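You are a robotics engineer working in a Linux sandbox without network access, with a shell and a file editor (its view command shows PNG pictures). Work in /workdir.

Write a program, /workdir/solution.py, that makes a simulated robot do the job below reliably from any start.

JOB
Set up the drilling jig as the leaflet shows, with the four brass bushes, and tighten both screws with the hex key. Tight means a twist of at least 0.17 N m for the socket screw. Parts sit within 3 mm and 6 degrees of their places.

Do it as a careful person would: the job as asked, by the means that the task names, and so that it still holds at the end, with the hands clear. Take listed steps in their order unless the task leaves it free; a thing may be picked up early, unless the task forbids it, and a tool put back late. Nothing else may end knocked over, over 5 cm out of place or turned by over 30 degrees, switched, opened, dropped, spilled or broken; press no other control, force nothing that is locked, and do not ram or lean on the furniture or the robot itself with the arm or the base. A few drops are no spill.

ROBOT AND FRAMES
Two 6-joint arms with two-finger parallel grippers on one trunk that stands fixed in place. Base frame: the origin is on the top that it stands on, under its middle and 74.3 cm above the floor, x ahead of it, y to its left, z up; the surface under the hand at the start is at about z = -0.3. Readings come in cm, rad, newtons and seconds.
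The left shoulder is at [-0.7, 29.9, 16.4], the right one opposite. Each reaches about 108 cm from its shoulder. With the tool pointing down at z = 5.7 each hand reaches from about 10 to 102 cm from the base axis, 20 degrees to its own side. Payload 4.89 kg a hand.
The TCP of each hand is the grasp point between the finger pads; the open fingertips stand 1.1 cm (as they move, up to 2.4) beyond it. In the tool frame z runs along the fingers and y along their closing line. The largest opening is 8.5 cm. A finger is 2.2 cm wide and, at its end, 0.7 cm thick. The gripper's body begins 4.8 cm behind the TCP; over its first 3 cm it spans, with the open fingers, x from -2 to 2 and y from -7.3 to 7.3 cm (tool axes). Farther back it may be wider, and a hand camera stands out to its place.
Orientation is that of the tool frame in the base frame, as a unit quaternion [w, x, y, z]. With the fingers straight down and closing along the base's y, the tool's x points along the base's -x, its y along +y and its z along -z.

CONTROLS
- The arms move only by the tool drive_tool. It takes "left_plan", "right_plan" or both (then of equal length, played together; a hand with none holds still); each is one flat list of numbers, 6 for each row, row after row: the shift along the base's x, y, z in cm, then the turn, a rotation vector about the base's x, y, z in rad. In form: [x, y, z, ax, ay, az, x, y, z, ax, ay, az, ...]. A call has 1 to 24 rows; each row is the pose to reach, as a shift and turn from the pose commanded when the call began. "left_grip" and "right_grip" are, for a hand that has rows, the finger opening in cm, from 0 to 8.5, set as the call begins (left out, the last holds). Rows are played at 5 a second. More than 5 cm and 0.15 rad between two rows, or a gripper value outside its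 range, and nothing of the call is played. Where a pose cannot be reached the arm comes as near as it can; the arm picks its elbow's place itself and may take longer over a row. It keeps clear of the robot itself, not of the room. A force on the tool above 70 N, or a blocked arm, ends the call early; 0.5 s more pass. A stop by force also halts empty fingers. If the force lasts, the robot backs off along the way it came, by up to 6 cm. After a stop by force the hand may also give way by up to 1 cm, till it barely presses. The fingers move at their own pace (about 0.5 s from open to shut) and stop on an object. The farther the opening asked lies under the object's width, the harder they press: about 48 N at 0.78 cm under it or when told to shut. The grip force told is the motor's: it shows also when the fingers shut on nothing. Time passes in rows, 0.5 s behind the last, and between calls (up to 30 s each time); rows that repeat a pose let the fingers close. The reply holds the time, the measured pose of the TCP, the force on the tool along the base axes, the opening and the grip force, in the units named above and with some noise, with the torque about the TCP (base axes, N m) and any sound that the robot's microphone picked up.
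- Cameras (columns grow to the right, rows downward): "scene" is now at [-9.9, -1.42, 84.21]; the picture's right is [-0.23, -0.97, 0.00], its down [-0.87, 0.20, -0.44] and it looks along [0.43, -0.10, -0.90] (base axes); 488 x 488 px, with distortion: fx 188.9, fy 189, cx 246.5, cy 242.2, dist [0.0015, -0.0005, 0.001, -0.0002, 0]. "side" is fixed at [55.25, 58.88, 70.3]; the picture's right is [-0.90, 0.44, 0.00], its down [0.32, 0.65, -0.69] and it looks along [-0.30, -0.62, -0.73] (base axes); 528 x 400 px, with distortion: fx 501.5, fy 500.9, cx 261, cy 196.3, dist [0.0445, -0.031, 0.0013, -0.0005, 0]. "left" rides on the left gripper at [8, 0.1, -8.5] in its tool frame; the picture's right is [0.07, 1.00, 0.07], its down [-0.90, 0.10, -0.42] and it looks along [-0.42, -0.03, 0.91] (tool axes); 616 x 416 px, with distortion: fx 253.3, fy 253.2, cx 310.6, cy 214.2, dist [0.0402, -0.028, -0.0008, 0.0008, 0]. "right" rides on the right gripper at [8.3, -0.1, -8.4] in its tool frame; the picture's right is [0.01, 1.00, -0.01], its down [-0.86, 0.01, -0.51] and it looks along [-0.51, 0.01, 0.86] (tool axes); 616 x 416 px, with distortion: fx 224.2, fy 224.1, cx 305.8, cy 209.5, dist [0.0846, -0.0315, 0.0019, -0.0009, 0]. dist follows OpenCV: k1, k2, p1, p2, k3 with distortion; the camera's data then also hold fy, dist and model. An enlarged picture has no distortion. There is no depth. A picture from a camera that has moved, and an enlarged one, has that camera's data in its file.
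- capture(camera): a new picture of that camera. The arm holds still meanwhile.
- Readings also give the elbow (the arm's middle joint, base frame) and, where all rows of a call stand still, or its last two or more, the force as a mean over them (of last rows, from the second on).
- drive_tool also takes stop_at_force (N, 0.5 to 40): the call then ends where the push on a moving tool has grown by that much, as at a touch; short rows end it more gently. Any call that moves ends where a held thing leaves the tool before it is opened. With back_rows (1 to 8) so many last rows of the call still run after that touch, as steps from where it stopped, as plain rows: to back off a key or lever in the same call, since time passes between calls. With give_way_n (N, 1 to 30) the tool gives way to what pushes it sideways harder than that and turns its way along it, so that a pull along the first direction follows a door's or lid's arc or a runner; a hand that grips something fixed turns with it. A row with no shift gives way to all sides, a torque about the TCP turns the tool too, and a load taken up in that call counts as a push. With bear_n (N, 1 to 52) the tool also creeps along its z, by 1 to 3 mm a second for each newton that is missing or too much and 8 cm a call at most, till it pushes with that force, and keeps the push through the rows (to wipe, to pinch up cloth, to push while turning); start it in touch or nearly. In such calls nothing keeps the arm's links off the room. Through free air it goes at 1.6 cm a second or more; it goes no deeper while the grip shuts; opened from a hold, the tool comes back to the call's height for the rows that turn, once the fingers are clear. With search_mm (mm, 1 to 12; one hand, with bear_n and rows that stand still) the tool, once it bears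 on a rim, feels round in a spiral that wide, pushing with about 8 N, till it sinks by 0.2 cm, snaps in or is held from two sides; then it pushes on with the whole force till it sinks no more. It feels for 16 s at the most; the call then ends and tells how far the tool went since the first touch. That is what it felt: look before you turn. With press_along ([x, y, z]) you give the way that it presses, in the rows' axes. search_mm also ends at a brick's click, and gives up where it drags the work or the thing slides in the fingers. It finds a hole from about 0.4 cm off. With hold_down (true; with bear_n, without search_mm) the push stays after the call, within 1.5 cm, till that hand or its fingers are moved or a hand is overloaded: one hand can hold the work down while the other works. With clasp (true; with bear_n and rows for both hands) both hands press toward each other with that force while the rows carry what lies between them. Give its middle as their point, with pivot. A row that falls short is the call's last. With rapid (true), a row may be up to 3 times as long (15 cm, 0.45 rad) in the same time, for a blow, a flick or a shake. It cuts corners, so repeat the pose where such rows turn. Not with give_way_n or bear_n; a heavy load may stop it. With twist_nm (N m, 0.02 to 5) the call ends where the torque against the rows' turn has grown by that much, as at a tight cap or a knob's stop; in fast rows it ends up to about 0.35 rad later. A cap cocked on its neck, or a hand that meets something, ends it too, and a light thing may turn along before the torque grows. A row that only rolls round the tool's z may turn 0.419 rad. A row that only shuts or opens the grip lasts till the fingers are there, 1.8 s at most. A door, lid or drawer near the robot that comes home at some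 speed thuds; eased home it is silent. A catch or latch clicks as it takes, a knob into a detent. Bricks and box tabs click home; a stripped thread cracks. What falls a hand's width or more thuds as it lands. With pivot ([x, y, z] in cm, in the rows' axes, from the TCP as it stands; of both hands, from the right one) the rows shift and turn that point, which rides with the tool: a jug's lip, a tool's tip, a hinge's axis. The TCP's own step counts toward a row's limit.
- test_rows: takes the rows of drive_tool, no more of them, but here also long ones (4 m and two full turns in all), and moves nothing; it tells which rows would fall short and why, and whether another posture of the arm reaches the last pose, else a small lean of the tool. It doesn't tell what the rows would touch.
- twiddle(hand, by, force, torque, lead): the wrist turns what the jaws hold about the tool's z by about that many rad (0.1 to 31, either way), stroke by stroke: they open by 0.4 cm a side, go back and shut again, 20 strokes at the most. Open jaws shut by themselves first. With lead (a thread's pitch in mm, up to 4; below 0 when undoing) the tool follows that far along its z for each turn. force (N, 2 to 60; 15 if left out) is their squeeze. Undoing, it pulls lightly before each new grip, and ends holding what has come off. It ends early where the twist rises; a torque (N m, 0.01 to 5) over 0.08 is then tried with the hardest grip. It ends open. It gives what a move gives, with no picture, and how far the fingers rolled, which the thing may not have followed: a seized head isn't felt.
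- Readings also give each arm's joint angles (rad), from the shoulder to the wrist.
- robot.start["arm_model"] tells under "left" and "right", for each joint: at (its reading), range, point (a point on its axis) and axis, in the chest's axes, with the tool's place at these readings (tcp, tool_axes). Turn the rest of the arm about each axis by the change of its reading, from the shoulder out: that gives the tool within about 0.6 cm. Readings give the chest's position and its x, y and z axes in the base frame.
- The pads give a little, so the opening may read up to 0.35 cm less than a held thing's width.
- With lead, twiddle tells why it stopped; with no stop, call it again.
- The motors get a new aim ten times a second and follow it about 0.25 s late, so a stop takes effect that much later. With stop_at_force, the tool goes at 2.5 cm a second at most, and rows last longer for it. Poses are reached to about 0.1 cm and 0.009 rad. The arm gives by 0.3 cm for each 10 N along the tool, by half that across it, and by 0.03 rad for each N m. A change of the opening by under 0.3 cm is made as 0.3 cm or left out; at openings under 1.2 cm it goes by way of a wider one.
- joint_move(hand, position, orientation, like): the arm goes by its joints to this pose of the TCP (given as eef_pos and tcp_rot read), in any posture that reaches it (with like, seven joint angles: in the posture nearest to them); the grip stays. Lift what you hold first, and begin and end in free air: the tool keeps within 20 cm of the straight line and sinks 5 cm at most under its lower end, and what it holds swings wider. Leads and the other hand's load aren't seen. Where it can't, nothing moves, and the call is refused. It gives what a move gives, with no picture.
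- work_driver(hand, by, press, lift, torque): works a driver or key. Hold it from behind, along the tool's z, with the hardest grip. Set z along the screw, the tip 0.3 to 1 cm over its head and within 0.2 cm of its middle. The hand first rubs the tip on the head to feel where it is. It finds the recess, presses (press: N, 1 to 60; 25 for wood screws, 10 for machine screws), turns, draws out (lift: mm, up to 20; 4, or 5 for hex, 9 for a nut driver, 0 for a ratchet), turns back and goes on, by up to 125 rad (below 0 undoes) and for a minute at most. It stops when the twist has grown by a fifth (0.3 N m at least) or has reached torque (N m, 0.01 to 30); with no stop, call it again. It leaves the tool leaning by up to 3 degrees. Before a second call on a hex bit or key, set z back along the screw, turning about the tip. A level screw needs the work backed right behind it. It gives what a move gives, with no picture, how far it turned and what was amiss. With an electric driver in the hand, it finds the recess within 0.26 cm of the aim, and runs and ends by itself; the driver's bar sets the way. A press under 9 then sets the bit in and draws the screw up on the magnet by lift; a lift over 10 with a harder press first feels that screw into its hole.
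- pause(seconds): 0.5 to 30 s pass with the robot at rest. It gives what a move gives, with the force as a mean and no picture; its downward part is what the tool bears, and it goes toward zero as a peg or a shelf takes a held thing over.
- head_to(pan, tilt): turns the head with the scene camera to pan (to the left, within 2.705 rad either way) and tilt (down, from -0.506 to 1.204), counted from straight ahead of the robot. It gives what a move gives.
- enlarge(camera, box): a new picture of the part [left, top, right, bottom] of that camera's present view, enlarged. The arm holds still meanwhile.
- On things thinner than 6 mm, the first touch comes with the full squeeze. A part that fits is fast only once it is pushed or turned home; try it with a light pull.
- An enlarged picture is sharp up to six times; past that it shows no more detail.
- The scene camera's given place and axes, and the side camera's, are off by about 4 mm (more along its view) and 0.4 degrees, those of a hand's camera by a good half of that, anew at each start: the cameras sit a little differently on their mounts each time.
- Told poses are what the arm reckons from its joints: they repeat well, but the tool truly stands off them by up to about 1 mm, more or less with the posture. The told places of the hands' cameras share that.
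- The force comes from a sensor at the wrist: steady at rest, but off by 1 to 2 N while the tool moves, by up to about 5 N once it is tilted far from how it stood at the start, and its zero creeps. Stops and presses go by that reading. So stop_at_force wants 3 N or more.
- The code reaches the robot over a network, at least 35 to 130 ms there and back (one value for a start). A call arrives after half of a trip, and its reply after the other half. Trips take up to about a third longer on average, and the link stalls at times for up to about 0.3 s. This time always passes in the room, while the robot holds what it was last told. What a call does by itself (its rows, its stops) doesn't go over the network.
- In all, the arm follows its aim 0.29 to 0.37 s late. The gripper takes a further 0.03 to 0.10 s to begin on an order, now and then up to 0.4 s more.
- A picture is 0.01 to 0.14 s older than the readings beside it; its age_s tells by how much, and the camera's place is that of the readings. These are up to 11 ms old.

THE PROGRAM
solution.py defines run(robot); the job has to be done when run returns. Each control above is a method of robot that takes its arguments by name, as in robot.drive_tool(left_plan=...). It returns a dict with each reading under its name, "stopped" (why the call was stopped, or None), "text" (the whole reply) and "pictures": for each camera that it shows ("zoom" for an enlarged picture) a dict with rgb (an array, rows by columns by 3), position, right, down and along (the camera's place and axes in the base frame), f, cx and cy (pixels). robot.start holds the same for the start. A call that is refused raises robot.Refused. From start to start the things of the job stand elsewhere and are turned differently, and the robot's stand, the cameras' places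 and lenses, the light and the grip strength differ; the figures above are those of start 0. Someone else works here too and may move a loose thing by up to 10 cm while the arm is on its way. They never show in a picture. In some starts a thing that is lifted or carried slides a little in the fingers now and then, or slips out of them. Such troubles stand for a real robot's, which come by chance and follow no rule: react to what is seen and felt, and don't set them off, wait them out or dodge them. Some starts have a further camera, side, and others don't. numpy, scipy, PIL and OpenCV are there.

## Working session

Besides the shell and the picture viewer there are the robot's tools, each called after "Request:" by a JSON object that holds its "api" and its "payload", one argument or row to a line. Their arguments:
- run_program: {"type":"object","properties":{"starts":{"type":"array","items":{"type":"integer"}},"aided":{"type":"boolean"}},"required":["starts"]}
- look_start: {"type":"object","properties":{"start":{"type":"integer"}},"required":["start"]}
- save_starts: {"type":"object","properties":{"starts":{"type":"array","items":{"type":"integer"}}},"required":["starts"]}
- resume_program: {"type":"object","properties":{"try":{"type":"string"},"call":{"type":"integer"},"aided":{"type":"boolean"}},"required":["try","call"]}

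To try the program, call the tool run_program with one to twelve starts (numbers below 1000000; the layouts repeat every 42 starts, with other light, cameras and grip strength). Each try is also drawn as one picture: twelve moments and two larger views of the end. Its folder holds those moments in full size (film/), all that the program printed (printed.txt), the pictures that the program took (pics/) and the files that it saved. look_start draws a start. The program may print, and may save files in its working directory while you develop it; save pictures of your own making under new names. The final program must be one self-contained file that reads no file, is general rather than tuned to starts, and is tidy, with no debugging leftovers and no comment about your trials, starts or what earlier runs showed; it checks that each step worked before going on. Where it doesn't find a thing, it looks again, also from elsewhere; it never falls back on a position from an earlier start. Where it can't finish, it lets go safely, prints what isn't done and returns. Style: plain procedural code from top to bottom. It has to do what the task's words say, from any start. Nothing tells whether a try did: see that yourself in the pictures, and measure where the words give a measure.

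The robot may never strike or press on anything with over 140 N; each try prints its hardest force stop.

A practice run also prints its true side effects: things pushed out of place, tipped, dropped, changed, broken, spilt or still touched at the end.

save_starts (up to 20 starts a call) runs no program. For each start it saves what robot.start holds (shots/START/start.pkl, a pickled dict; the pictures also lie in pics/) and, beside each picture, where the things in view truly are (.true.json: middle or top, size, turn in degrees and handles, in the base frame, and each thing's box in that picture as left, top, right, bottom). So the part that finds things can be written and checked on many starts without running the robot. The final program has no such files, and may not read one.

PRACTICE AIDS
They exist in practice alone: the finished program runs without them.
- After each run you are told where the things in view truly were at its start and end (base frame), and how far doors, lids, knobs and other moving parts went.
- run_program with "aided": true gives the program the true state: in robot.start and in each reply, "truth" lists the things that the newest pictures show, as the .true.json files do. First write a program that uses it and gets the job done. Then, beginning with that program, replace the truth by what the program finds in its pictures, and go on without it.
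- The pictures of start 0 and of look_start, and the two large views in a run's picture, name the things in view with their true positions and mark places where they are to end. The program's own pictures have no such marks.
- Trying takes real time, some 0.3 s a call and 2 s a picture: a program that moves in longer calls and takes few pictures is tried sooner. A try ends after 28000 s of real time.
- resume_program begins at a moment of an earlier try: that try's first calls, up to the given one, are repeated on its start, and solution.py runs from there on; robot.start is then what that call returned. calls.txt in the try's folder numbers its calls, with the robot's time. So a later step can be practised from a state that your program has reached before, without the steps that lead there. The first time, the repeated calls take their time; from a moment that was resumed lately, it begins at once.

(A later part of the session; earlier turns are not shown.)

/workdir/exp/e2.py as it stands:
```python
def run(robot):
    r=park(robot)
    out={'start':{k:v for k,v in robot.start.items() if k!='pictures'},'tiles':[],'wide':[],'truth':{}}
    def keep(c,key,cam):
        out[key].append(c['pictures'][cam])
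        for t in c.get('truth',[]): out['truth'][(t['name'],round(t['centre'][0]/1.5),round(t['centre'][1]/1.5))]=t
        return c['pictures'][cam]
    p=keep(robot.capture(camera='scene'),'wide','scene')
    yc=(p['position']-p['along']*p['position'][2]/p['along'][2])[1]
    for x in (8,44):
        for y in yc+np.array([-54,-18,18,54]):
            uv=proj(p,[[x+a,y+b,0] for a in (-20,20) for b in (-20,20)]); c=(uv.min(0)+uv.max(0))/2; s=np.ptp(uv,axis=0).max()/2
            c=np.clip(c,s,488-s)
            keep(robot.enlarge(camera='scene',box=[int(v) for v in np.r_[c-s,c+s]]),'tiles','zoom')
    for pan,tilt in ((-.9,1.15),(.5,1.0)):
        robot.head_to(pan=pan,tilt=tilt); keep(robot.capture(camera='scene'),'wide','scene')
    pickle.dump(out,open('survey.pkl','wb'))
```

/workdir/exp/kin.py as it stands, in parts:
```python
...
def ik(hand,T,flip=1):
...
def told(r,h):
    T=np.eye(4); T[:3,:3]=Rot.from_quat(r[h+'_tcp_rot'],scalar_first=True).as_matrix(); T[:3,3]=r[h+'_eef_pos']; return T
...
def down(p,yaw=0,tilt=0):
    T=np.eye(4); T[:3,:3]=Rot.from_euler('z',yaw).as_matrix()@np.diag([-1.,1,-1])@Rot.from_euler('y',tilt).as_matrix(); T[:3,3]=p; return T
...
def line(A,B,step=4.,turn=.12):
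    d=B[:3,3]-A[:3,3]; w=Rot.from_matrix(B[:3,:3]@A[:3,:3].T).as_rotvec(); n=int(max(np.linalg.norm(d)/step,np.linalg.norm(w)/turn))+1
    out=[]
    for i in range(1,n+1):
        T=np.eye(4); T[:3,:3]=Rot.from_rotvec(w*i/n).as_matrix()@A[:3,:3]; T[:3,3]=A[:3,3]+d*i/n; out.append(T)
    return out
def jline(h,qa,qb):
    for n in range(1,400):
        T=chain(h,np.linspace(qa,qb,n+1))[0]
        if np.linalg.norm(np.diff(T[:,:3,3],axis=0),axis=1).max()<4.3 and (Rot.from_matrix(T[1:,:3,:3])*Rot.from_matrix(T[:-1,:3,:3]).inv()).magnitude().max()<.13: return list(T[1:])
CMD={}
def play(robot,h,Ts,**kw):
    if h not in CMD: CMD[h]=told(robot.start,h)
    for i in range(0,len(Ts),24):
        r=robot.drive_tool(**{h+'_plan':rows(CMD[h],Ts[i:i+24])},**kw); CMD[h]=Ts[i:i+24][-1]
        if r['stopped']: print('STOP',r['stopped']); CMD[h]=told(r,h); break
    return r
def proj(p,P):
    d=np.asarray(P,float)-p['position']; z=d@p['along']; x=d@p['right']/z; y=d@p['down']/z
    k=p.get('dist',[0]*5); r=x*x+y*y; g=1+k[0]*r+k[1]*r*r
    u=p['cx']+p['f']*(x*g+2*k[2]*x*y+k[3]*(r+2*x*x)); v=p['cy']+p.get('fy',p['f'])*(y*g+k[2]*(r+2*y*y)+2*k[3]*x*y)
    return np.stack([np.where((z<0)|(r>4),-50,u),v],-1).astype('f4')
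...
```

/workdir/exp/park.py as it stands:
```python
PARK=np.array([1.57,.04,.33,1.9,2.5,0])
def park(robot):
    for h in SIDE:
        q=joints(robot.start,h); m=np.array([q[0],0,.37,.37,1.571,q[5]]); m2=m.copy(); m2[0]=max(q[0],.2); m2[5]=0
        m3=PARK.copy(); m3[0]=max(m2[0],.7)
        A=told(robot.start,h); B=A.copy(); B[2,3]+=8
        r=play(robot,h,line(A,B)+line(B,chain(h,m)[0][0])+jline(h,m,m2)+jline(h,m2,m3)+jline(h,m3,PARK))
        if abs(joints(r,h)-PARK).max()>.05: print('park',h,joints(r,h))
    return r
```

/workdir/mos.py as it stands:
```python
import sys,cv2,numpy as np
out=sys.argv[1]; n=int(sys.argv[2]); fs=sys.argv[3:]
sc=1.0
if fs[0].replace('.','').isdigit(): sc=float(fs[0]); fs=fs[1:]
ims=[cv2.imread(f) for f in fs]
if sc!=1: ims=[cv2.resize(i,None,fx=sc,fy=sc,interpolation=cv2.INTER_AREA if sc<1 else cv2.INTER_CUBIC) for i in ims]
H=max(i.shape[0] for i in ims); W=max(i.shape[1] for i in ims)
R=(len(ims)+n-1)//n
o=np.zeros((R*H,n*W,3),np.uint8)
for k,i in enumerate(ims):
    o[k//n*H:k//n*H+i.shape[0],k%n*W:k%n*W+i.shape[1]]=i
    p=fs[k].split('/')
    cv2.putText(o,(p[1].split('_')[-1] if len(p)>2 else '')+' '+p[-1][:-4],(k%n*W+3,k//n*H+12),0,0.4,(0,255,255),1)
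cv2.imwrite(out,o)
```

Request:
{"api": "run_program", "payload": {
  "starts": [0,1,2,3,4,5,22,27,28,33,35,37],
  "aided": true
}}

```text
start 0: the program ran to its end; ended at 25 s after 17 calls; force stops 0; side effects: none; picture: runs/009_start0/film.png
truly, at the start (base frame, cm): jig fence middle [24.1, 11.6, 0.4], turned -176.0 degrees; side stop middle [18.5, -8.2, 0.5], turned -136.0 degrees; bush plate middle [44.1, 23.1, 0.3], turned -39.0 degrees; brass bush middle [21.9, -27.9, 3.8], turned -165.0 degrees; brass bush middle [21.8, -31.8, 3.8], turned -159.0 degrees; brass bush middle [21.8, -35.8, 3.8], turned -128.0 degrees; brass bush middle [21.7, -39.8, 3.8], turned 151.0 degrees; socket screw middle [24.4, -51.4, 0.2], turned -113.0 degrees; socket screw middle [10.4, -21.5, 0.2], turned -173.0 degrees; leaflet middle [54.2, -19.0, 12.4], turned -81.0 degrees; hex key middle [33.2, -31.0, 5.7], turned -91.0 degrees; black bush middle [26.8, -31.9, 3.8], turned -91.0 degrees; bush holder middle [27.2, -33.9, 1.7], turned -91.0 degrees; black bush middle [26.8, -27.9, 3.8], turned -91.0 degrees
truly, at the end (base frame, cm): jig fence middle [24.1, 11.6, 0.4], turned -176.0 degrees; side stop middle [18.5, -8.2, 0.5], turned -136.0 degrees; bush plate middle [44.1, 23.1, 0.3], turned -39.0 degrees; brass bush middle [21.9, -27.9, 3.8], turned -165.0 degrees; brass bush middle [21.8, -31.8, 3.8], turned -159.0 degrees; brass bush middle [21.8, -35.8, 3.8], turned -128.0 degrees; brass bush middle [21.7, -39.8, 3.8], turned 151.0 degrees; socket screw middle [24.4, -51.4, 0.2], turned -113.0 degrees; socket screw middle [10.4, -21.5, 0.2], turned -173.0 degrees

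start 1: the program ran to its end; ended at 24 s after 17 calls; force stops 0; side effects: none; picture: runs/009_start1/film.png
truly, at the start (base frame, cm): jig fence middle [13.5, 24.7, 0.1], turned 143.0 degrees; side stop middle [28.2, 21.1, 0.2], turned 18.0 degrees; bush plate middle [48.9, 36.3, 0.0], turned -1.0 degrees; brass bush middle [12.4, -15.5, 3.4], turned -160.0 degrees; brass bush middle [14.8, -18.5, 3.4], turned 14.0 degrees; brass bush middle [17.2, -21.5, 3.4], turned -75.0 degrees; brass bush middle [19.6, -24.5, 3.4], turned -145.0 degrees; socket screw middle [22.7, 12.0, -0.1], turned 26.0 degrees; socket screw middle [20.9, -36.0, -0.1], turned -108.0 degrees; leaflet middle [55.3, -0.5, 12.4], turned -107.0 degrees; hex key middle [22.8, -10.8, 5.2], turned -51.0 degrees
truly, at the end (base frame, cm): jig fence middle [13.5, 24.7, 0.1], turned 143.0 degrees; side stop middle [28.2, 21.1, 0.2], turned 18.0 degrees; bush plate middle [48.9, 36.3, 0.0], turned -1.0 degrees; brass bush middle [12.4, -15.5, 3.4], turned -160.0 degrees; brass bush middle [14.8, -18.5, 3.4], turned 14.0 degrees; brass bush middle [17.2, -21.5, 3.4], turned -75.0 degrees; brass bush middle [19.6, -24.5, 3.4], turned -145.0 degrees; socket screw middle [22.7, 12.0, -0.1], turned 26.0 degrees; socket screw middle [20.9, -36.0, -0.1], turned -108.0 degrees

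start 2: the program ran to its end; ended at 25 s after 17 calls; force stops 0; side effects: none; picture: runs/009_start2/film.png
truly, at the start (base frame, cm): jig fence middle [34.3, -18.4, 0.4], turned -96.0 degrees; side stop middle [18.2, -29.1, 0.5], turned -150.0 degrees; bush plate middle [19.7, -7.7, 0.3], turned 16.0 degrees; brass bush middle [13.3, -65.1, 4.0], turned 1.0 degrees; brass bush middle [13.0, -69.3, 4.0], turned -48.0 degrees; brass bush middle [12.7, -73.6, 4.0], turned 49.0 degrees; brass bush middle [12.4, -77.8, 4.0], turned -102.0 degrees; socket screw middle [21.7, -40.0, 0.2], turned -147.0 degrees; socket screw middle [44.8, -56.8, 0.2], turned 109.0 degrees; hex key middle [25.3, -69.2, 6.0], turned -94.0 degrees; black bush middle [18.3, -69.7, 4.0], turned -94.0 degrees; bush holder middle [18.7, -71.9, 1.8], turned -94.0 degrees; black bush middle [18.6, -65.5, 4.0], turned -94.0 degrees; cabinet leg middle [32.3, 14.0, 5.0], turned -88.0 degrees; cabinet leg middle [23.8, 13.7, 5.0], turned -88.0 degrees; cabinet leg middle [32.0, 22.5, 5.0], turned -88.0 degrees
truly, at the end (base frame, cm): jig fence middle [34.3, -18.4, 0.4], turned -96.0 degrees; side stop middle [18.2, -29.1, 0.5], turned -150.0 degrees; bush plate middle [19.7, -7.7, 0.3], turned 16.0 degrees; brass bush middle [13.3, -65.1, 4.0], turned 1.0 degrees; brass bush middle [13.0, -69.3, 4.0], turned -48.0 degrees; brass bush middle [12.7, -73.6, 4.0], turned 49.0 degrees; brass bush middle [12.4, -77.8, 4.0], turned -102.0 degrees; socket screw middle [21.7, -40.0, 0.2], turned -147.0 degrees; socket screw middle [44.8, -56.8, 0.2], turned 109.0 degrees

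start 3: the program ran to its end; ended at 24 s after 17 calls; force stops 0; side effects: none; picture: runs/009_start3/film.png
truly, at the start (base frame, cm): jig fence middle [41.3, 51.0, 0.4], turned 19.0 degrees; side stop middle [41.1, 43.4, 0.5], turned 137.0 degrees; bush plate middle [13.4, 25.0, 0.3], turned 108.0 degrees; brass bush middle [29.8, -14.6, 4.0], turned -19.0 degrees; brass bush middle [29.1, -18.9, 4.0], turned 76.0 degrees; brass bush middle [28.5, -23.2, 4.0], turned 25.0 degrees; brass bush middle [27.9, -27.4, 4.0], turned -132.0 degrees; socket screw middle [47.0, 4.2, 0.2], turned -152.0 degrees; socket screw middle [16.4, -17.7, 0.2], turned -28.0 degrees; hex key middle [41.6, -19.6, 6.2], turned -98.0 degrees; black bush middle [35.1, -15.4, 4.0], turned -98.0 degrees; black bush middle [34.5, -19.7, 4.0], turned -98.0 degrees; leaflet middle [60.9, 6.9, 12.6], turned -85.0 degrees; bush holder middle [34.7, -21.9, 1.8], turned -98.0 degrees
truly, at the end (base frame, cm): jig fence middle [41.3, 51.0, 0.4], turned 19.0 degrees; side stop middle [41.1, 43.4, 0.5], turned 137.0 degrees; bush plate middle [13.4, 25.0, 0.3], turned 108.0 degrees; brass bush middle [29.8, -14.6, 4.0], turned -19.0 degrees; brass bush middle [29.1, -18.9, 4.0], turned 76.0 degrees; brass bush middle [28.5, -23.2, 4.0], turned 25.0 degrees; brass bush middle [27.9, -27.4, 4.0], turned -132.0 degrees; socket screw middle [47.0, 4.2, 0.2], turned -152.0 degrees; socket screw middle [16.4, -17.7, 0.2], turned -28.0 degrees

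start 4: the program ran to its end; ended at 24 s after 17 calls; force stops 0; side effects: none; picture: runs/009_start4/film.png
truly, at the start (base frame, cm): jig fence middle [22.1, 45.3, 0.6], turned -97.0 degrees; side stop middle [30.5, 44.0, 0.6], turned 140.0 degrees; bush plate middle [36.1, 21.7, 0.5], turned 152.0 degrees; brass bush middle [20.8, -21.0, 3.7], turned 18.0 degrees; brass bush middle [20.6, -24.7, 3.7], turned -100.0 degrees; brass bush middle [20.4, -28.5, 3.7], turned -178.0 degrees; brass bush middle [20.1, -32.3, 3.7], turned 180.0 degrees; socket screw middle [12.5, -20.0, 0.4], turned -179.0 degrees; socket screw middle [28.7, -14.8, 0.4], turned -67.0 degrees; leaflet middle [48.9, -7.6, 12.3], turned -101.0 degrees; hex key middle [31.5, -24.5, 5.5], turned -93.0 degrees; black bush middle [25.5, -21.3, 3.7], turned -93.0 degrees; black bush middle [25.3, -25.0, 3.7], turned -93.0 degrees; bush holder middle [25.6, -26.9, 1.8], turned -93.0 degrees
truly, at the end (base frame, cm): jig fence middle [22.1, 45.3, 0.6], turned -97.0 degrees; side stop middle [30.5, 44.0, 0.6], turned 140.0 degrees; bush plate middle [36.1, 21.7, 0.5], turned 152.0 degrees; brass bush middle [20.8, -21.0, 3.7], turned 18.0 degrees; brass bush middle [20.6, -24.7, 3.7], turned -100.0 degrees; brass bush middle [20.4, -28.5, 3.7], turned -178.0 degrees; brass bush middle [20.1, -32.3, 3.7], turned 180.0 degrees; socket screw middle [12.5, -20.0, 0.4], turned -179.0 degrees; socket screw middle [28.7, -14.8, 0.4], turned -67.0 degrees

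start 5: the program ran to its end; ended at 23 s after 17 calls; force stops 0; side effects: none; picture: runs/009_start5/film.png
truly, at the start (base frame, cm): jig fence middle [43.4, 38.4, 0.1], turned -179.0 degrees; side stop middle [14.9, 32.5, 0.1], turned -38.0 degrees; bush plate middle [10.4, 16.6, 0.0], turned 73.0 degrees; brass bush middle [6.9, -17.4, 3.1], turned 82.0 degrees; brass bush middle [7.2, -21.0, 3.1], turned 57.0 degrees; brass bush middle [7.6, -24.7, 3.1], turned -98.0 degrees; brass bush middle [8.0, -28.4, 3.1], turned -85.0 degrees; socket screw middle [9.3, 1.0, -0.1], turned 146.0 degrees; socket screw middle [29.0, -9.3, -0.1], turned 155.0 degrees; leaflet middle [46.7, -1.4, 13.2], turned -87.0 degrees; hex key middle [17.7, -19.1, 5.0], turned -85.0 degrees; black bush middle [11.8, -20.6, 3.1], turned -85.0 degrees; black bush middle [11.5, -16.9, 3.1], turned -85.0 degrees; bush holder middle [12.5, -22.4, 1.3], turned -85.0 degrees
truly, at the end (base frame, cm): jig fence middle [43.4, 38.4, 0.1], turned -179.0 degrees; side stop middle [14.9, 32.5, 0.1], turned -38.0 degrees; bush plate middle [10.4, 16.6, 0.0], turned 73.0 degrees; brass bush middle [6.9, -17.4, 3.1], turned 82.0 degrees; brass bush middle [7.2, -21.0, 3.1], turned 57.0 degrees; brass bush middle [7.6, -24.7, 3.1], turned -98.0 degrees; brass bush middle [8.0, -28.4, 3.1], turned -85.0 degrees; socket screw middle [9.3, 1.0, -0.1], turned 146.0 degrees; socket screw middle [29.0, -9.3, -0.1], turned 155.0 degrees

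start 22: the program ran to its end; ended at 25 s after 17 calls; force stops 0; side effects: none; picture: runs/009_start22/film.png
truly, at the start (base frame, cm): jig fence middle [32.9, -27.7, -0.3], turned -117.0 degrees; side stop middle [12.2, -69.8, -0.2], turned -80.0 degrees; bush plate middle [15.4, -21.3, -0.4], turned -106.0 degrees; brass bush middle [20.8, -79.1, 3.0], turned 78.0 degrees; brass bush middle [21.5, -83.0, 3.0], turned 46.0 degrees; brass bush middle [22.1, -86.8, 3.0], turned 54.0 degrees; brass bush middle [22.8, -90.7, 3.0], turned -107.0 degrees; socket screw middle [7.7, -98.5, -0.5], turned -163.0 degrees; socket screw middle [0.7, -80.6, -0.5], turned -175.0 degrees; hex key middle [32.5, -80.1, 4.9], turned -81.0 degrees; cabinet leg middle [33.6, 3.2, 4.4], turned -93.0 degrees; black bush middle [26.3, -82.2, 3.0], turned -81.0 degrees; leaflet middle [59.5, 9.2, 12.4], turned -93.0 degrees; bush holder middle [27.2, -84.0, 1.0], turned -81.0 degrees; black bush middle [25.7, -78.3, 3.0], turned -81.0 degrees; cabinet leg middle [34.0, 11.8, 4.4], turned -93.0 degrees
truly, at the end (base frame, cm): jig fence middle [32.9, -27.7, -0.3], turned -117.0 degrees; side stop middle [12.2, -69.8, -0.2], turned -80.0 degrees; bush plate middle [15.4, -21.3, -0.4], turned -106.0 degrees; brass bush middle [20.8, -79.1, 3.0], turned 78.0 degrees; brass bush middle [21.5, -83.0, 3.0], turned 46.0 degrees; brass bush middle [22.1, -86.8, 3.0], turned 54.0 degrees; brass bush middle [22.8, -90.7, 3.0], turned -107.0 degrees; socket screw middle [7.7, -98.5, -0.5], turned -163.0 degrees; socket screw middle [0.7, -80.6, -0.5], turned -175.0 degrees

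start 27: the program ran to its end; ended at 26 s after 17 calls; force stops 0; side effects: none; picture: runs/009_start27/film.png
truly, at the start (base frame, cm): jig fence middle [22.8, 15.1, 0.7], turned 119.0 degrees; side stop middle [16.7, 0.6, 0.8], turned 109.0 degrees; bush plate middle [40.0, 13.7, 0.6], turned 65.0 degrees; brass bush middle [27.3, -33.4, 4.0], turned 120.0 degrees; brass bush middle [27.8, -37.4, 4.0], turned 8.0 degrees; brass bush middle [28.3, -41.4, 4.0], turned 103.0 degrees; brass bush middle [28.9, -45.4, 4.0], turned -61.0 degrees; socket screw middle [15.4, -55.3, 0.5], turned -94.0 degrees; socket screw middle [22.4, -24.7, 0.5], turned 166.0 degrees; leaflet middle [59.7, -14.7, 12.9], turned -94.0 degrees; hex key middle [39.2, -34.9, 6.0], turned -83.0 degrees; black bush middle [32.3, -32.7, 4.0], turned -83.0 degrees; black bush middle [32.8, -36.7, 4.0], turned -83.0 degrees; bush holder middle [33.6, -38.7, 2.0], turned -83.0 degrees
truly, at the end (base frame, cm): jig fence middle [22.8, 15.1, 0.7], turned 119.0 degrees; side stop middle [16.7, 0.6, 0.8], turned 109.0 degrees; bush plate middle [40.0, 13.7, 0.6], turned 65.0 degrees; brass bush middle [27.3, -33.4, 4.0], turned 120.0 degrees; brass bush middle [27.8, -37.4, 4.0], turned 8.0 degrees; brass bush middle [28.3, -41.4, 4.0], turned 103.0 degrees; brass bush middle [28.9, -45.4, 4.0], turned -61.0 degrees; socket screw middle [22.4, -24.7, 0.5], turned 166.0 degrees

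start 28: the program ran to its end; ended at 24 s after 17 calls; force stops 0; side effects: none; picture: runs/009_start28/film.png
truly, at the start (base frame, cm): jig fence middle [28.8, 29.3, 0.7], turned 92.0 degrees; side stop middle [19.2, 19.6, 0.8], turned 159.0 degrees; bush plate middle [36.6, 26.1, 0.6], turned 81.0 degrees; brass bush middle [20.6, -26.7, 4.3], turned -81.0 degrees; brass bush middle [21.2, -30.9, 4.3], turned 10.0 degrees; brass bush middle [21.9, -35.1, 4.3], turned 28.0 degrees; brass bush middle [22.5, -39.3, 4.3], turned 171.0 degrees; socket screw middle [41.9, -7.2, 0.5], turned -15.0 degrees; socket screw middle [30.7, -19.9, 0.5], turned 78.0 degrees; leaflet middle [58.1, -9.1, 12.6], turned -77.0 degrees; hex key middle [33.2, -28.0, 6.4], turned -81.0 degrees; black bush middle [26.5, -30.1, 4.3], turned -81.0 degrees; bush holder middle [27.4, -32.1, 2.1], turned -81.0 degrees; black bush middle [25.9, -25.9, 4.3], turned -81.0 degrees
truly, at the end (base frame, cm): jig fence middle [28.8, 29.3, 0.7], turned 92.0 degrees; side stop middle [19.2, 19.6, 0.8], turned 159.0 degrees; bush plate middle [36.6, 26.1, 0.6], turned 81.0 degrees; brass bush middle [20.6, -26.7, 4.3], turned -81.0 degrees; brass bush middle [21.2, -30.9, 4.3], turned 10.0 degrees; brass bush middle [21.9, -35.1, 4.3], turned 28.0 degrees; brass bush middle [22.5, -39.3, 4.3], turned 171.0 degrees; socket screw middle [41.9, -7.2, 0.5], turned -15.0 degrees; socket screw middle [30.7, -19.9, 0.5], turned 78.0 degrees

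start 33: the program ran to its end; ended at 24 s after 17 calls; force stops 0; side effects: none; picture: runs/009_start33/film.png
truly, at the start (base frame, cm): jig fence middle [32.3, 54.6, 0.5], turned -86.0 degrees; side stop middle [37.9, 23.5, 0.6], turned -173.0 degrees; bush plate middle [17.9, 11.6, 0.4], turned 107.0 degrees; socket screw middle [23.1, 0.0, 0.3], turned 41.0 degrees; leaflet middle [55.9, 17.4, 13.1], turned -82.0 degrees; hex key middle [30.8, -15.1, 5.5], turned -87.0 degrees; black bush middle [24.7, -16.4, 3.7], turned -87.0 degrees; bush holder middle [25.3, -18.3, 1.7], turned -87.0 degrees; black bush middle [24.5, -12.6, 3.7], turned -87.0 degrees
truly, at the end (base frame, cm): jig fence middle [32.3, 54.6, 0.5], turned -86.0 degrees; side stop middle [37.9, 23.5, 0.6], turned -173.0 degrees; bush plate middle [17.9, 11.6, 0.4], turned 107.0 degrees; brass bush middle [20.4, -24.2, 3.7], turned -115.0 degrees; socket screw middle [23.1, 0.0, 0.3], turned 41.0 degrees; socket screw middle [33.2, -35.7, 0.3], turned -160.0 degrees

start 35: the program ran to its end; ended at 22 s after 17 calls; force stops 0; side effects: none; picture: runs/009_start35/film.png
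truly, at the start (base frame, cm): jig fence middle [38.1, 50.2, 0.0], turned 24.0 degrees; side stop middle [41.2, 34.2, 0.1], turned -78.0 degrees; bush plate middle [31.5, 34.1, -0.1], turned 97.0 degrees; brass bush middle [19.7, -17.2, 3.2], turned 77.0 degrees; brass bush middle [19.6, -21.1, 3.2], turned 21.0 degrees; brass bush middle [19.5, -25.0, 3.2], turned -53.0 degrees; brass bush middle [19.4, -28.8, 3.2], turned -37.0 degrees; socket screw middle [28.0, -9.8, -0.2], turned -137.0 degrees; socket screw middle [38.4, -7.4, -0.2], turned 60.0 degrees; leaflet middle [58.6, 6.7, 12.4], turned -84.0 degrees; hex key middle [30.8, -20.3, 5.1], turned -91.0 degrees; black bush middle [24.5, -17.3, 3.2], turned -91.0 degrees; black bush middle [24.5, -21.2, 3.2], turned -91.0 degrees; bush holder middle [24.9, -23.1, 1.2], turned -91.0 degrees
truly, at the end (base frame, cm): jig fence middle [38.1, 50.2, 0.0], turned 24.0 degrees; side stop middle [41.2, 34.2, 0.1], turned -78.0 degrees; bush plate middle [31.5, 34.1, -0.1], turned 97.0 degrees; brass bush middle [19.7, -17.2, 3.2], turned 77.0 degrees; brass bush middle [19.6, -21.1, 3.2], turned 21.0 degrees; brass bush middle [19.5, -25.0, 3.2], turned -53.0 degrees; brass bush middle [19.4, -28.8, 3.2], turned -37.0 degrees; socket screw middle [28.0, -9.8, -0.2], turned -137.0 degrees; socket screw middle [38.4, -7.4, -0.2], turned 60.0 degrees

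start 37: the program ran to its end; ended at 25 s after 17 calls; force stops 0; side effects: none; picture: runs/009_start37/film.png
truly, at the start (base frame, cm): jig fence middle [22.5, -20.0, 0.3], turned -151.0 degrees; side stop middle [36.0, -49.9, 0.4], turned 41.0 degrees; bush plate middle [3.6, -20.4, 0.2], turned -75.0 degrees; brass bush middle [3.4, -82.1, 3.5], turned 85.0 degrees; brass bush middle [3.2, -85.9, 3.5], turned 117.0 degrees; brass bush middle [3.0, -89.7, 3.5], turned -95.0 degrees; brass bush middle [2.8, -93.5, 3.5], turned -31.0 degrees; socket screw middle [0.7, -61.7, 0.1], turned -136.0 degrees; socket screw middle [27.9, -75.8, 0.1], turned -32.0 degrees; hex key middle [14.2, -85.5, 5.4], turned -93.0 degrees; cabinet leg middle [33.8, 2.2, 5.7], turned -95.0 degrees; cabinet leg middle [24.2, 3.0, 5.7], turned -95.0 degrees; cabinet leg middle [34.6, 11.8, 5.7], turned -95.0 degrees; black bush middle [8.2, -82.3, 3.5], turned -93.0 degrees; black bush middle [8.0, -86.1, 3.5], turned -93.0 degrees; cabinet leg middle [25.0, 12.6, 5.7], turned -95.0 degrees
truly, at the end (base frame, cm): jig fence middle [22.5, -20.0, 0.3], turned -151.0 degrees; side stop middle [36.0, -49.9, 0.4], turned 41.0 degrees; bush plate middle [3.6, -20.4, 0.2], turned -75.0 degrees; brass bush middle [3.4, -82.1, 3.5], turned 85.0 degrees; brass bush middle [3.2, -85.9, 3.5], turned 117.0 degrees; brass bush middle [3.0, -89.7, 3.5], turned -95.0 degrees; brass bush middle [2.8, -93.5, 3.5], turned -31.0 degrees; socket screw middle [0.7, -61.7, 0.1], turned -136.0 degrees; socket screw middle [27.9, -75.8, 0.1], turned -32.0 degrees
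```

```bash
cd /workdir; ls runs; df -h . | tail -1
```

```text
002_start1
005_start6
006_start6
007_start2
008_start2
009_start0
009_start1
009_start2
009_start22
009_start27
009_start28
009_start3
009_start33
009_start35
009_start37
009_start4
009_start5
/dev/vda        252G  1.8G   80G   3% /
```

```bash
cd /workdir
cat > t.py <<'E'
exec(open('exp/kin.py').read())
ims=[]
for s in (5,27,33,37):
    d=pickle.load(open(f'runs/009_start{s}/survey.pkl','rb'))
    ims.append(np.vstack([p['rgb'][:,:,::-1] for p in d['wide'][:2]]))
cv2.imwrite('pics/a.png',np.hstack(ims))
E
python3 t.py
```

```text
(no output)
```

View /workdir/pics/a.png

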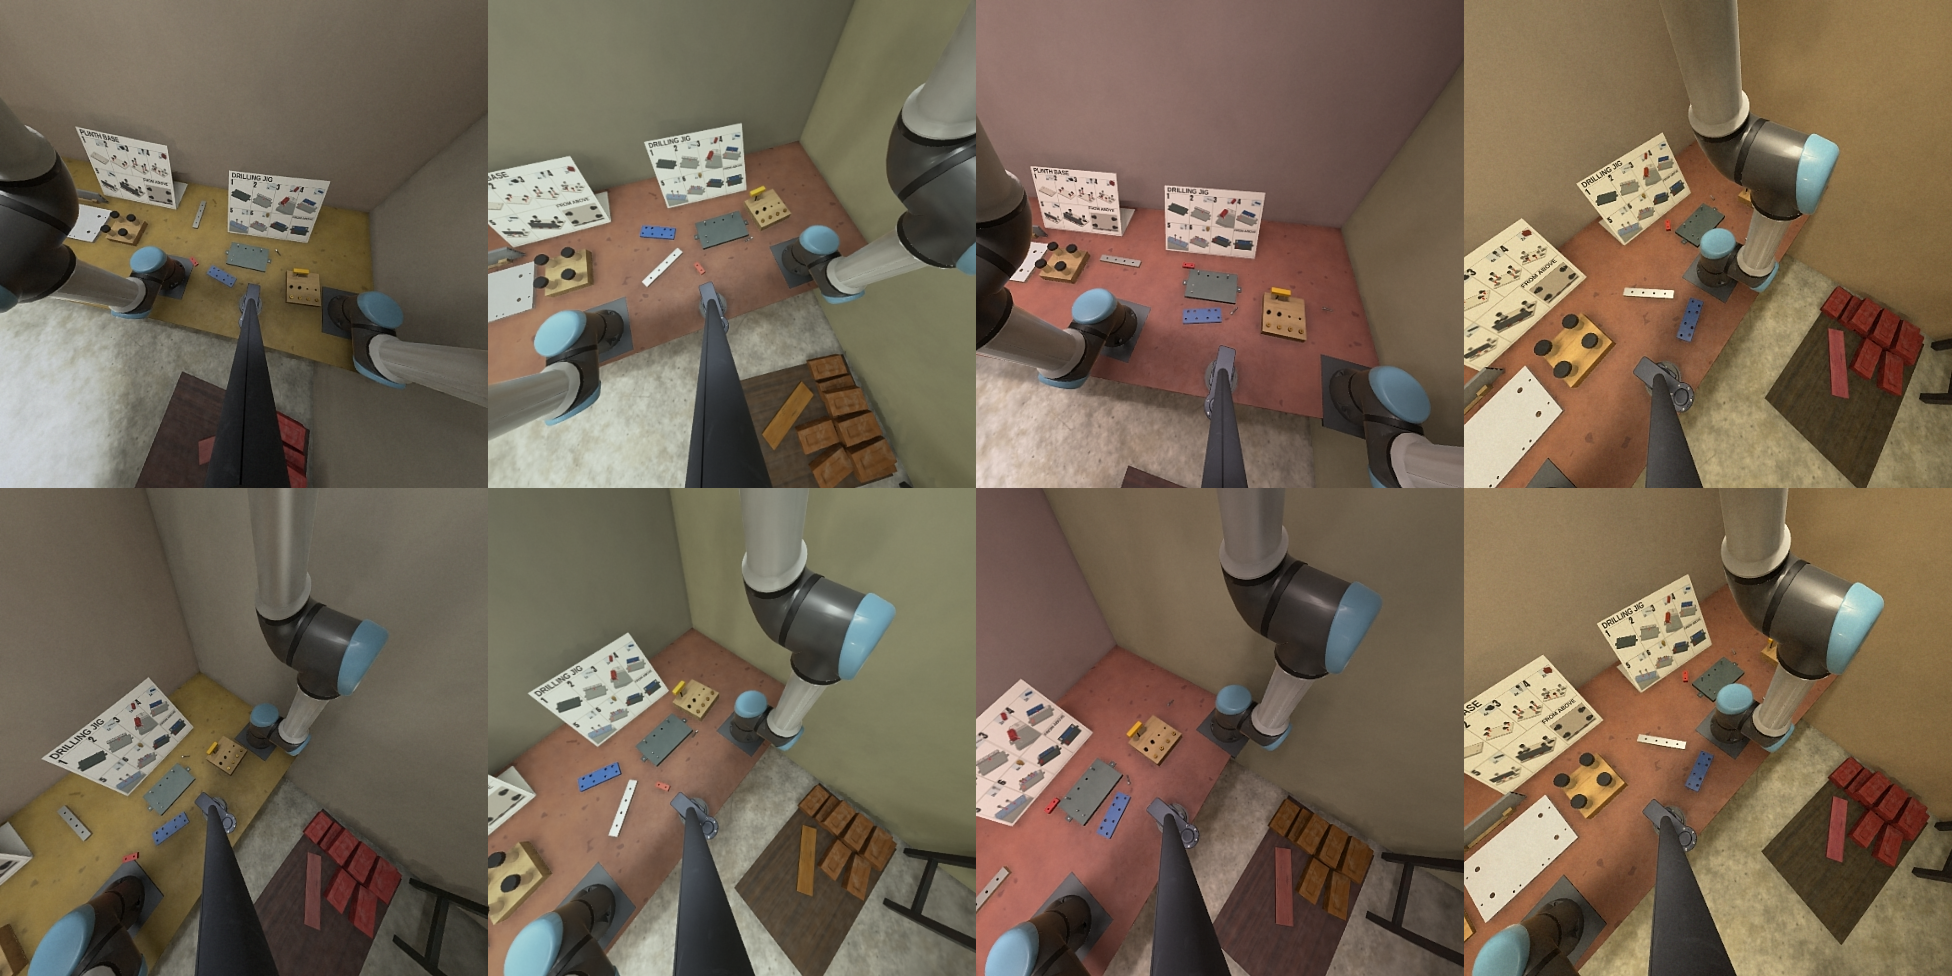

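```bash
cd /workdir; cat > exp/e3.py <<'E'
def run(robot):
    np.set_printoptions(suppress=True,precision=2)
    r=park(robot); h='left'; out={}
    th={}
    for t in robot.start['truth']: th.setdefault(t['name'],[]).append(t)
    def zoom(cam,key,P,rad):
        p=robot.capture(camera=cam)['pictures'][cam]; H,W=p['rgb'].shape[:2]
        c=proj(p,P); s=max(rad*p['f']/((P-p['position'])@p['along']),H/12)*np.array([W/H,1]); s=np.minimum(s,[W/2,H/2]); c=np.clip(c,s,[W,H]-s)
        out.setdefault(key,[]).append(robot.enlarge(camera=cam,box=[int(v) for v in np.r_[c-s,c+s]])['pictures']['zoom'])
    def go(T,**kw): return play(robot,h,line(CMD[h],T)+[T],**kw)
    T=down([28,5,34]); play(robot,h,jline(h,PARK,np.array([.7,0,.5,.5,1.57,0]))+jline(h,np.array([.7,0,.5,.5,1.57,0]),ik(h,T)[0]))
    for name,c,rad,z in [('plate',th['bush plate'][0]['centre'],9,14),('fence',th['jig fence'][0]['centre'],11,14),('stop',th['side stop'][0]['centre'],4,8),('screw',th['socket screw'][1]['centre'],3,8),('jig',[30,-9,1],12,17),('holder',th['bush holder'][0]['centre'],11,19)]:
        c=np.array(c)
        for yaw,off in ((0,7),(1.5,3),(-1.5,9)) if name!='screw' else ((-2.8,7),(-2.2,3),(-3.1,0)):
            p=c+off*np.array([np.cos(yaw),np.sin(yaw),0]); p[2]=z
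            go(down(p,yaw)); zoom(h,name,c,rad)
        go(down([p[0]+4,p[1],22],-.7))
    robot.head_to(pan=0,tilt=.2)
    def present(key,rad,dz):
        A=CMD[h].copy(); B=A.copy(); B[2,3]=25; go(B); go(down([25,0,40],0))
        for yaw in (0,-1.571):
            go(down([22,0,78],yaw)); zoom('scene',key,np.array([22,0,78+dz]),rad); out.setdefault(key+'T',[]).append(CMD[h])
        out.setdefault(key+'hand',[]).append(robot.enlarge(camera=h,box=[208,200,408,335])['pictures']['zoom'])
        go(down([25,0,40],0)); go(B); return A
    for name,w,dz,lift in (('brass bush',2.6,2.4-.95,2),('hex key',3.5,2.4-2,5)):
        t=th[name][0]; c=np.array(t['centre']); c[2]=t['foot_top_z'][1]+dz
        go(down(c+[0,0,8],-1.59),left_grip=w); go(down(c,-1.59)); r=play(robot,h,[CMD[h]]*3,left_grip=0); print(name,r['left_opening'],r['left_gripper_force'],r['left_contact_force'])
        for k in (.1,.2,.4,.8,lift): r=go(down(c+[0,0,k],-1.59)); print(k,r['left_contact_force'],r['left_eef_pos'])
        A=present(name,3 if lift==2 else 7,-2 if lift==2 else -5); go(A)
        r=play(robot,h,line(A,down(c-[0,0,.3],-1.59),.3),stop_at_force=8); print(r['text'][:420],c)
        play(robot,h,[CMD[h]]*3,left_grip=w); go(down(c+[0,0,10],-1.59))
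    go(down([25,0,40],0))
    for w,yaw in ((8.5,0),(3,0),(0,0),(0,-1.571)):
        go(down([22,0,78],yaw),left_grip=w); play(robot,h,[CMD[h]]*3); zoom('scene','hand',np.array([22,0,84]),11); out.setdefault('handT',[]).append(CMD[h])
    out['start']=robot.start
    pickle.dump(out,open('close.pkl','wb'))
E
cat exp/kin.py exp/park.py exp/e3.py > solution.py
```

```text
(no output)
```

Request:
{"api": "run_program", "payload": {
  "starts": [0],
  "aided": true
}}

```text
start 0: the program crashed; ended at 160 s after 93 calls; force stops 1, the hardest at 73 N; side effects: jig bush0 is still touched; picture: runs/010_start0/film.png
truly, at the start (base frame, cm): jig fence middle [24.1, 11.6, 0.4], turned -176.0 degrees; side stop middle [18.5, -8.2, 0.5], turned -136.0 degrees; bush plate middle [44.1, 23.1, 0.3], turned -39.0 degrees; brass bush middle [21.9, -27.9, 3.8], turned -165.0 degrees; brass bush middle [21.8, -31.8, 3.8], turned -159.0 degrees; brass bush middle [21.8, -35.8, 3.8], turned -128.0 degrees; brass bush middle [21.7, -39.8, 3.8], turned 151.0 degrees; socket screw middle [24.4, -51.4, 0.2], turned -113.0 degrees; socket screw middle [10.4, -21.5, 0.2], turned -173.0 degrees; leaflet middle [54.2, -19.0, 12.4], turned -81.0 degrees; hex key middle [33.2, -31.0, 5.7], turned -91.0 degrees; black bush middle [26.8, -31.9, 3.8], turned -91.0 degrees; bush holder middle [27.2, -33.9, 1.7], turned -91.0 degrees; black bush middle [26.8, -27.9, 3.8], turned -91.0 degrees
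truly, at the end (base frame, cm): jig fence middle [24.1, 11.6, 0.4], turned -176.0 degrees; side stop middle [18.5, -8.2, 0.5], turned -136.0 degrees; bush plate middle [44.1, 23.1, 0.3], turned -39.0 degrees; brass bush middle [20.5, -27.3, 3.7], turned -164.0 degrees; brass bush middle [20.3, -31.2, 3.8], turned -166.0 degrees; brass bush middle [20.3, -35.2, 3.8], turned -139.0 degrees; brass bush middle [20.3, -39.1, 3.8], turned 142.0 degrees; socket screw middle [24.4, -51.4, 0.2], turned -113.0 degrees; socket screw middle [10.4, -21.5, 0.2], turned -173.0 degrees; black bush middle [25.4, -27.2, 3.8], turned -85.0 degrees; black bush middle [25.3, -31.2, 3.8], turned -99.0 degrees; bush holder middle [25.8, -33.2, 1.7], turned -91.0 degrees; hex key middle [31.7, -30.2, 5.7], turned -92.0 degrees; leaflet middle [54.2, -19.0, 12.4], turned -81.0 degrees
brass bush 2.2 38.0 [-0.3, 1.8, 33.6]
0.1 [0.0, 1.4, 31.3] [19.65, -27.96, 6.09]
0.2 [0.3, 0.5, 29.3] [19.65, -27.96, 6.09]
0.4 [0.3, -1.0, 25.3] [19.65, -27.96, 6.09]
0.8 [1.0, -3.2, 16.1] [19.65, -27.96, 6.1]
2 [0.1, -0.3, 0.5] [19.6, -27.7, 6.58]
STOP stopped in row 6 (left hand): the force on the tool passed its limit at 73 N (the readings are from after the stop); the commanded pose is now the measured one
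Traceback (most recent call last):
  File "solution.py", line 102, in run
    r=play(robot,h,line(A,down(c-[0,0,.3],-1.59),.3),stop_at_force=8); print(r['text'][:420],c)
  File "solution.py", line 52, in play
    r=robot.drive_tool(**{h+'_plan':rows(CMD[h],Ts[i:i+24])},**kw); CMD[h]=Ts[i:i+24][-1]
Refused: row 1 steps farther than a row can; nothing moved
```

```bash
cd /workdir; python3 - <<'E'
s=open('exp/kin.py').read()
s=s.replace("        if r['stopped']: print('STOP',r['stopped']); CMD[h]=told(r,h); break\n","""        if r['stopped']: print('STOP',r['stopped']); CMD[h]=told(r,h); break
        if np.linalg.norm(CMD[h][:3,3]-r[h+'_eef_pos'])>.25:
            print('OFF',CMD[h][:3,3],r[h+'_eef_pos'],{k:v for k,v in r.items() if k not in robot.start}); CMD[h]=told(r,h); break
""")
open('exp/kin.py','w').write(s)
s=open('exp/e3.py').read()
s=s.replace("    robot.head_to(pan=0,tilt=.2)\n","    robot.head_to(pan=0,tilt=.2); pickle.dump(out,open('close.pkl','wb'))\n")
open('exp/e3.py','w').write(s)
E
cat exp/kin.py exp/park.py exp/e3.py > solution.py
```

```text
(no output)
```

Request:
{"api": "run_program", "payload": {
  "starts": [0],
  "aided": true
}}

```text
start 0: the program ran to its end; ended at 206 s after 135 calls; force stops 0; side effects: none; picture: runs/011_start0/film.png
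truly, at the start (base frame, cm): jig fence middle [24.1, 11.6, 0.4], turned -176.0 degrees; side stop middle [18.5, -8.2, 0.5], turned -136.0 degrees; bush plate middle [44.1, 23.1, 0.3], turned -39.0 degrees; brass bush middle [21.9, -27.9, 3.8], turned -165.0 degrees; brass bush middle [21.8, -31.8, 3.8], turned -159.0 degrees; brass bush middle [21.8, -35.8, 3.8], turned -128.0 degrees; brass bush middle [21.7, -39.8, 3.8], turned 151.0 degrees; socket screw middle [24.4, -51.4, 0.2], turned -113.0 degrees; socket screw middle [10.4, -21.5, 0.2], turned -173.0 degrees; leaflet middle [54.2, -19.0, 12.4], turned -81.0 degrees; hex key middle [33.2, -31.0, 5.7], turned -91.0 degrees; black bush middle [26.8, -31.9, 3.8], turned -91.0 degrees; bush holder middle [27.2, -33.9, 1.7], turned -91.0 degrees; black bush middle [26.8, -27.9, 3.8], turned -91.0 degrees
truly, at the end (base frame, cm): jig fence middle [24.1, 11.6, 0.4], turned -176.0 degrees; side stop middle [18.5, -8.2, 0.5], turned -136.0 degrees; bush plate middle [44.1, 23.1, 0.3], turned -39.0 degrees; brass bush middle [21.9, -27.8, 3.8], turned -165.0 degrees; brass bush middle [21.8, -31.8, 3.8], turned -159.0 degrees; brass bush middle [21.8, -35.8, 3.8], turned -128.0 degrees; brass bush middle [21.7, -39.8, 3.8], turned 151.0 degrees; socket screw middle [24.4, -51.4, 0.2], turned -113.0 degrees; socket screw middle [10.4, -21.5, 0.2], turned -173.0 degrees
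27.9   16.35] [21.89, -27.85, 16.1] {"left joints allow a turn about the tool's z of": [2.618, -3.491]}
hex key 1.96 47.9 [-0.1, 0.0, 0.5]
0.1 [0.0, -0.1, 0.6] [33.18, -31.05, 11.63]
0.2 [0.1, -0.5, 0.2] [33.17, -31.04, 11.75]
0.4 [0.4, -0.4, 0.0] [33.18, -31.06, 11.93]
0.8 [-0.5, 0.0, 0.1] [33.16, -31.06, 12.32]
5 [0.1, -0.3, -0.4] [33.18, -31.05, 16.59]
OFF [22.  0. 78.] [22.84, -0.03, 66.77] {'left hand out of reach, approached as far as the arm can': 'row 8 (row 8: joint 3 at its end (1 is at the shoulder); short by 3.6 cm and 0.0 rad)', "left joints allow a turn about the tool's z of": [3.84, -2.094]}
OFF [22.  0. 78.] [22.84, 0.11, 66.88] {'left hand out of reach, approached as far as the arm can': 'row 1 (row 1: joint 3 at its end (1 is at the shoulder); short by 0.7 cm and 0.087 rad)', "left joints allow a turn about the tool's z of": [3.84, -2.094]}
STOP stopped in row 9 (left hand): the force on the tool changed by as much as was asked; the commanded pose now lies on the row's line, as far along as the tool got
t: 186.5
left_eef_pos: [33.13, -31.03, 15.1]
left_tcp_rot: [-0.002, 0.713, 0.701, -0.002]
left_contact_force: [0.3, -0.7, 1.7]
left_torque: [0.08, 0.02, 0.02]
left_opening: 1.96
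left_gripper_force: 47.6
left_joint angles: [1.04, 0.737, 0.0, 1.056, 1.789, 1.567, -0.548]
left_elbow: [19.82, 16.98, 47.88]
right_eef_pos: [12.02, -11.25, 104.79]
right_tcp_rot: [0.668, -0.236, 0.674, 0.209]
right_contact_force: [2.4, -2.7, [ 33.2 -31.   11.6]
OFF [22.  0. 78.] [22.86, 0.06, 66.89] {'left hand out of reach, approached as far as the arm can': 'row 8 (row 8: joint 3 at its end (1 is at the shoulder); short by 3.6 cm and 0.0 rad)', "left joints allow a turn about the tool's z of": [3.84, -2.094]}
OFF [22.  0. 78.] [22.85, 0.05, 66.87] {'left hand out of reach, approached as far as the arm can': 'row 1 (row 1: joint 3 at its end (1 is at the shoulder); short by 3.6 cm and 0.0 rad)', "left joints allow a turn about the tool's z of": [3.84, -2.094]}
OFF [22.  0. 78.] [22.85, 0.07, 66.93] {'left hand out of reach, approached as far as the arm can': 'row 1 (row 1: joint 3 at its end (1 is at the shoulder); short by 3.7 cm and 0.0 rad)', "left joints allow a turn about the tool's z of": [3.84, -2.094]}
OFF [22.  0. 78.] [22.84, 0.19, 67.02] {'left hand out of reach, approached as far as the arm can': 'row 1 (row 1: joint 3 at its end (1 is at the shoulder); short by 0.7 cm and 0.087 rad)', "left joints allow a turn about the tool's z of": [3.84, -2.094]}
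```

```bash
cd /workdir; head -24 runs/011_start0/printed.txt | cut -c1-260; cat > t.py <<'E'
exec(open('exp/kin.py').read())
d=pickle.load(open('runs/011_start0/close.pkl','rb'))
def rect(p,o,ex,ey,w,h,k):
    U,V=np.meshgrid(np.arange(-w*k/2,w*k/2)/k,np.arange(-h*k/2,h*k/2)/k)
    P=np.array(o)+U[...,None]*ex+V[...,None]*ey
    im=cv2.remap(p['rgb'][:,:,::-1].copy(),proj(p,P),None,cv2.INTER_CUBIC)
    for x in range(-int(w/2),int(w/2)+1):
        for y in range(-int(h/2),int(h/2)+1): cv2.circle(im,(int((x+w/2)*k),int((y+h/2)*k)),1,(0,255,0) if x and y else (0,0,255),-1)
    return im
ims=[]
for p,T in zip(d['hand'],d['handT']):
    e=T[:3,1] if abs(T[1,1])>.7 else T[:3,0]
    ims.append(rect(p,T[:3,3]-6*T[:3,2],e,T[:3,2],24,20,20))
top=np.hstack(ims)
b=[cv2.resize(d[k][i]['rgb'][:,:,::-1],(480,324)) for k,i in (('brass bushhand',0),('hex keyhand',0),('screw',0),('screw',2),('plate',0),('fence',0),('stop',1),('holder',0))]
cv2.imwrite('pics/a.png',np.vstack([top,np.hstack(b[:4]),np.hstack(b[4:])]))
E
python3 t.py
```

```text
OFF [ 31.84 -42.88  22.  ] [29.54, -42.67, 20.23] {'left hand out of reach, approached as far as the arm can': 'row 4 (row 4: joint 3 at its end (1 is at the shoulder); short by 0.8 cm and 0.122 rad)', "left joints allow a turn about the tool's z of": [2.967, 
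brass bush 1.52 47.6 [0.1, -0.3, 0.9]
0.1 [0.0, -0.3, 0.3] [21.88, -27.96, 6.41]
0.2 [0.1, -0.1, 0.1] [21.88, -27.97, 6.49]
0.4 [-0.3, -0.2, -0.3] [21.89, -27.95, 6.69]
0.8 [0.1, 0.1, -0.3] [21.87, -27.96, 7.08]
2 [0.1, -0.7, -0.4] [21.9, -27.87, 8.35]
OFF [22.  0. 78.] [22.85, 0.01, 66.83] {'left hand out of reach, approached as far as the arm can': 'row 8 (row 8: joint 3 at its end (1 is at the shoulder); short by 3.5 cm and 0.0 rad)', "left joints allow a turn about the tool's z of": [3.84, -2.094]}
OFF [22.  0. 78.] [22.79, 0.04, 66.96] {'left hand out of reach, approached as far as the arm can': 'row 1 (row 1: joint 3 at its end (1 is at the shoulder); short by 0.7 cm and 0.087 rad)', "left joints allow a turn about the tool's z of": [3.84, -2.094]}
OFF [ 21.9  -27.9    6.05] [21.93, -27.9, 6.33] {"left joints allow a turn about the tool's z of": [2.618, -3.491]}
t: 152.5
left_eef_pos: [21.93, -27.9, 6.33]
left_tcp_rot: [0.001, 0.714, 0.7, 0.001]
left_contact_force: [-0.5, 1.0, 6.2]
left_torque: [0.03, 0.04, 0.0]
left_opening: 1.52
left_gripper_force: 48.1
left_joint angles: [1.159, 0.667, 0.0, 1.417, 2.086, 1.573, -0.429]
left_elbow: [15.91, 17.6, 49.79]
right_eef_pos: [12.02, -11.25, 104.79]
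right_tcp_rot: [0.668, -0.236, 0.674, 0.209]
right_contact_force: [3.1, -2.3, 0.8]
 [ 21.9  -27.9    6.35]
OFF [ 21.9  -27.9   16.35] [21.89, -27.85, 16.1] {"left joints allow a turn about the tool's z of": [2.618, -3.491]}
```

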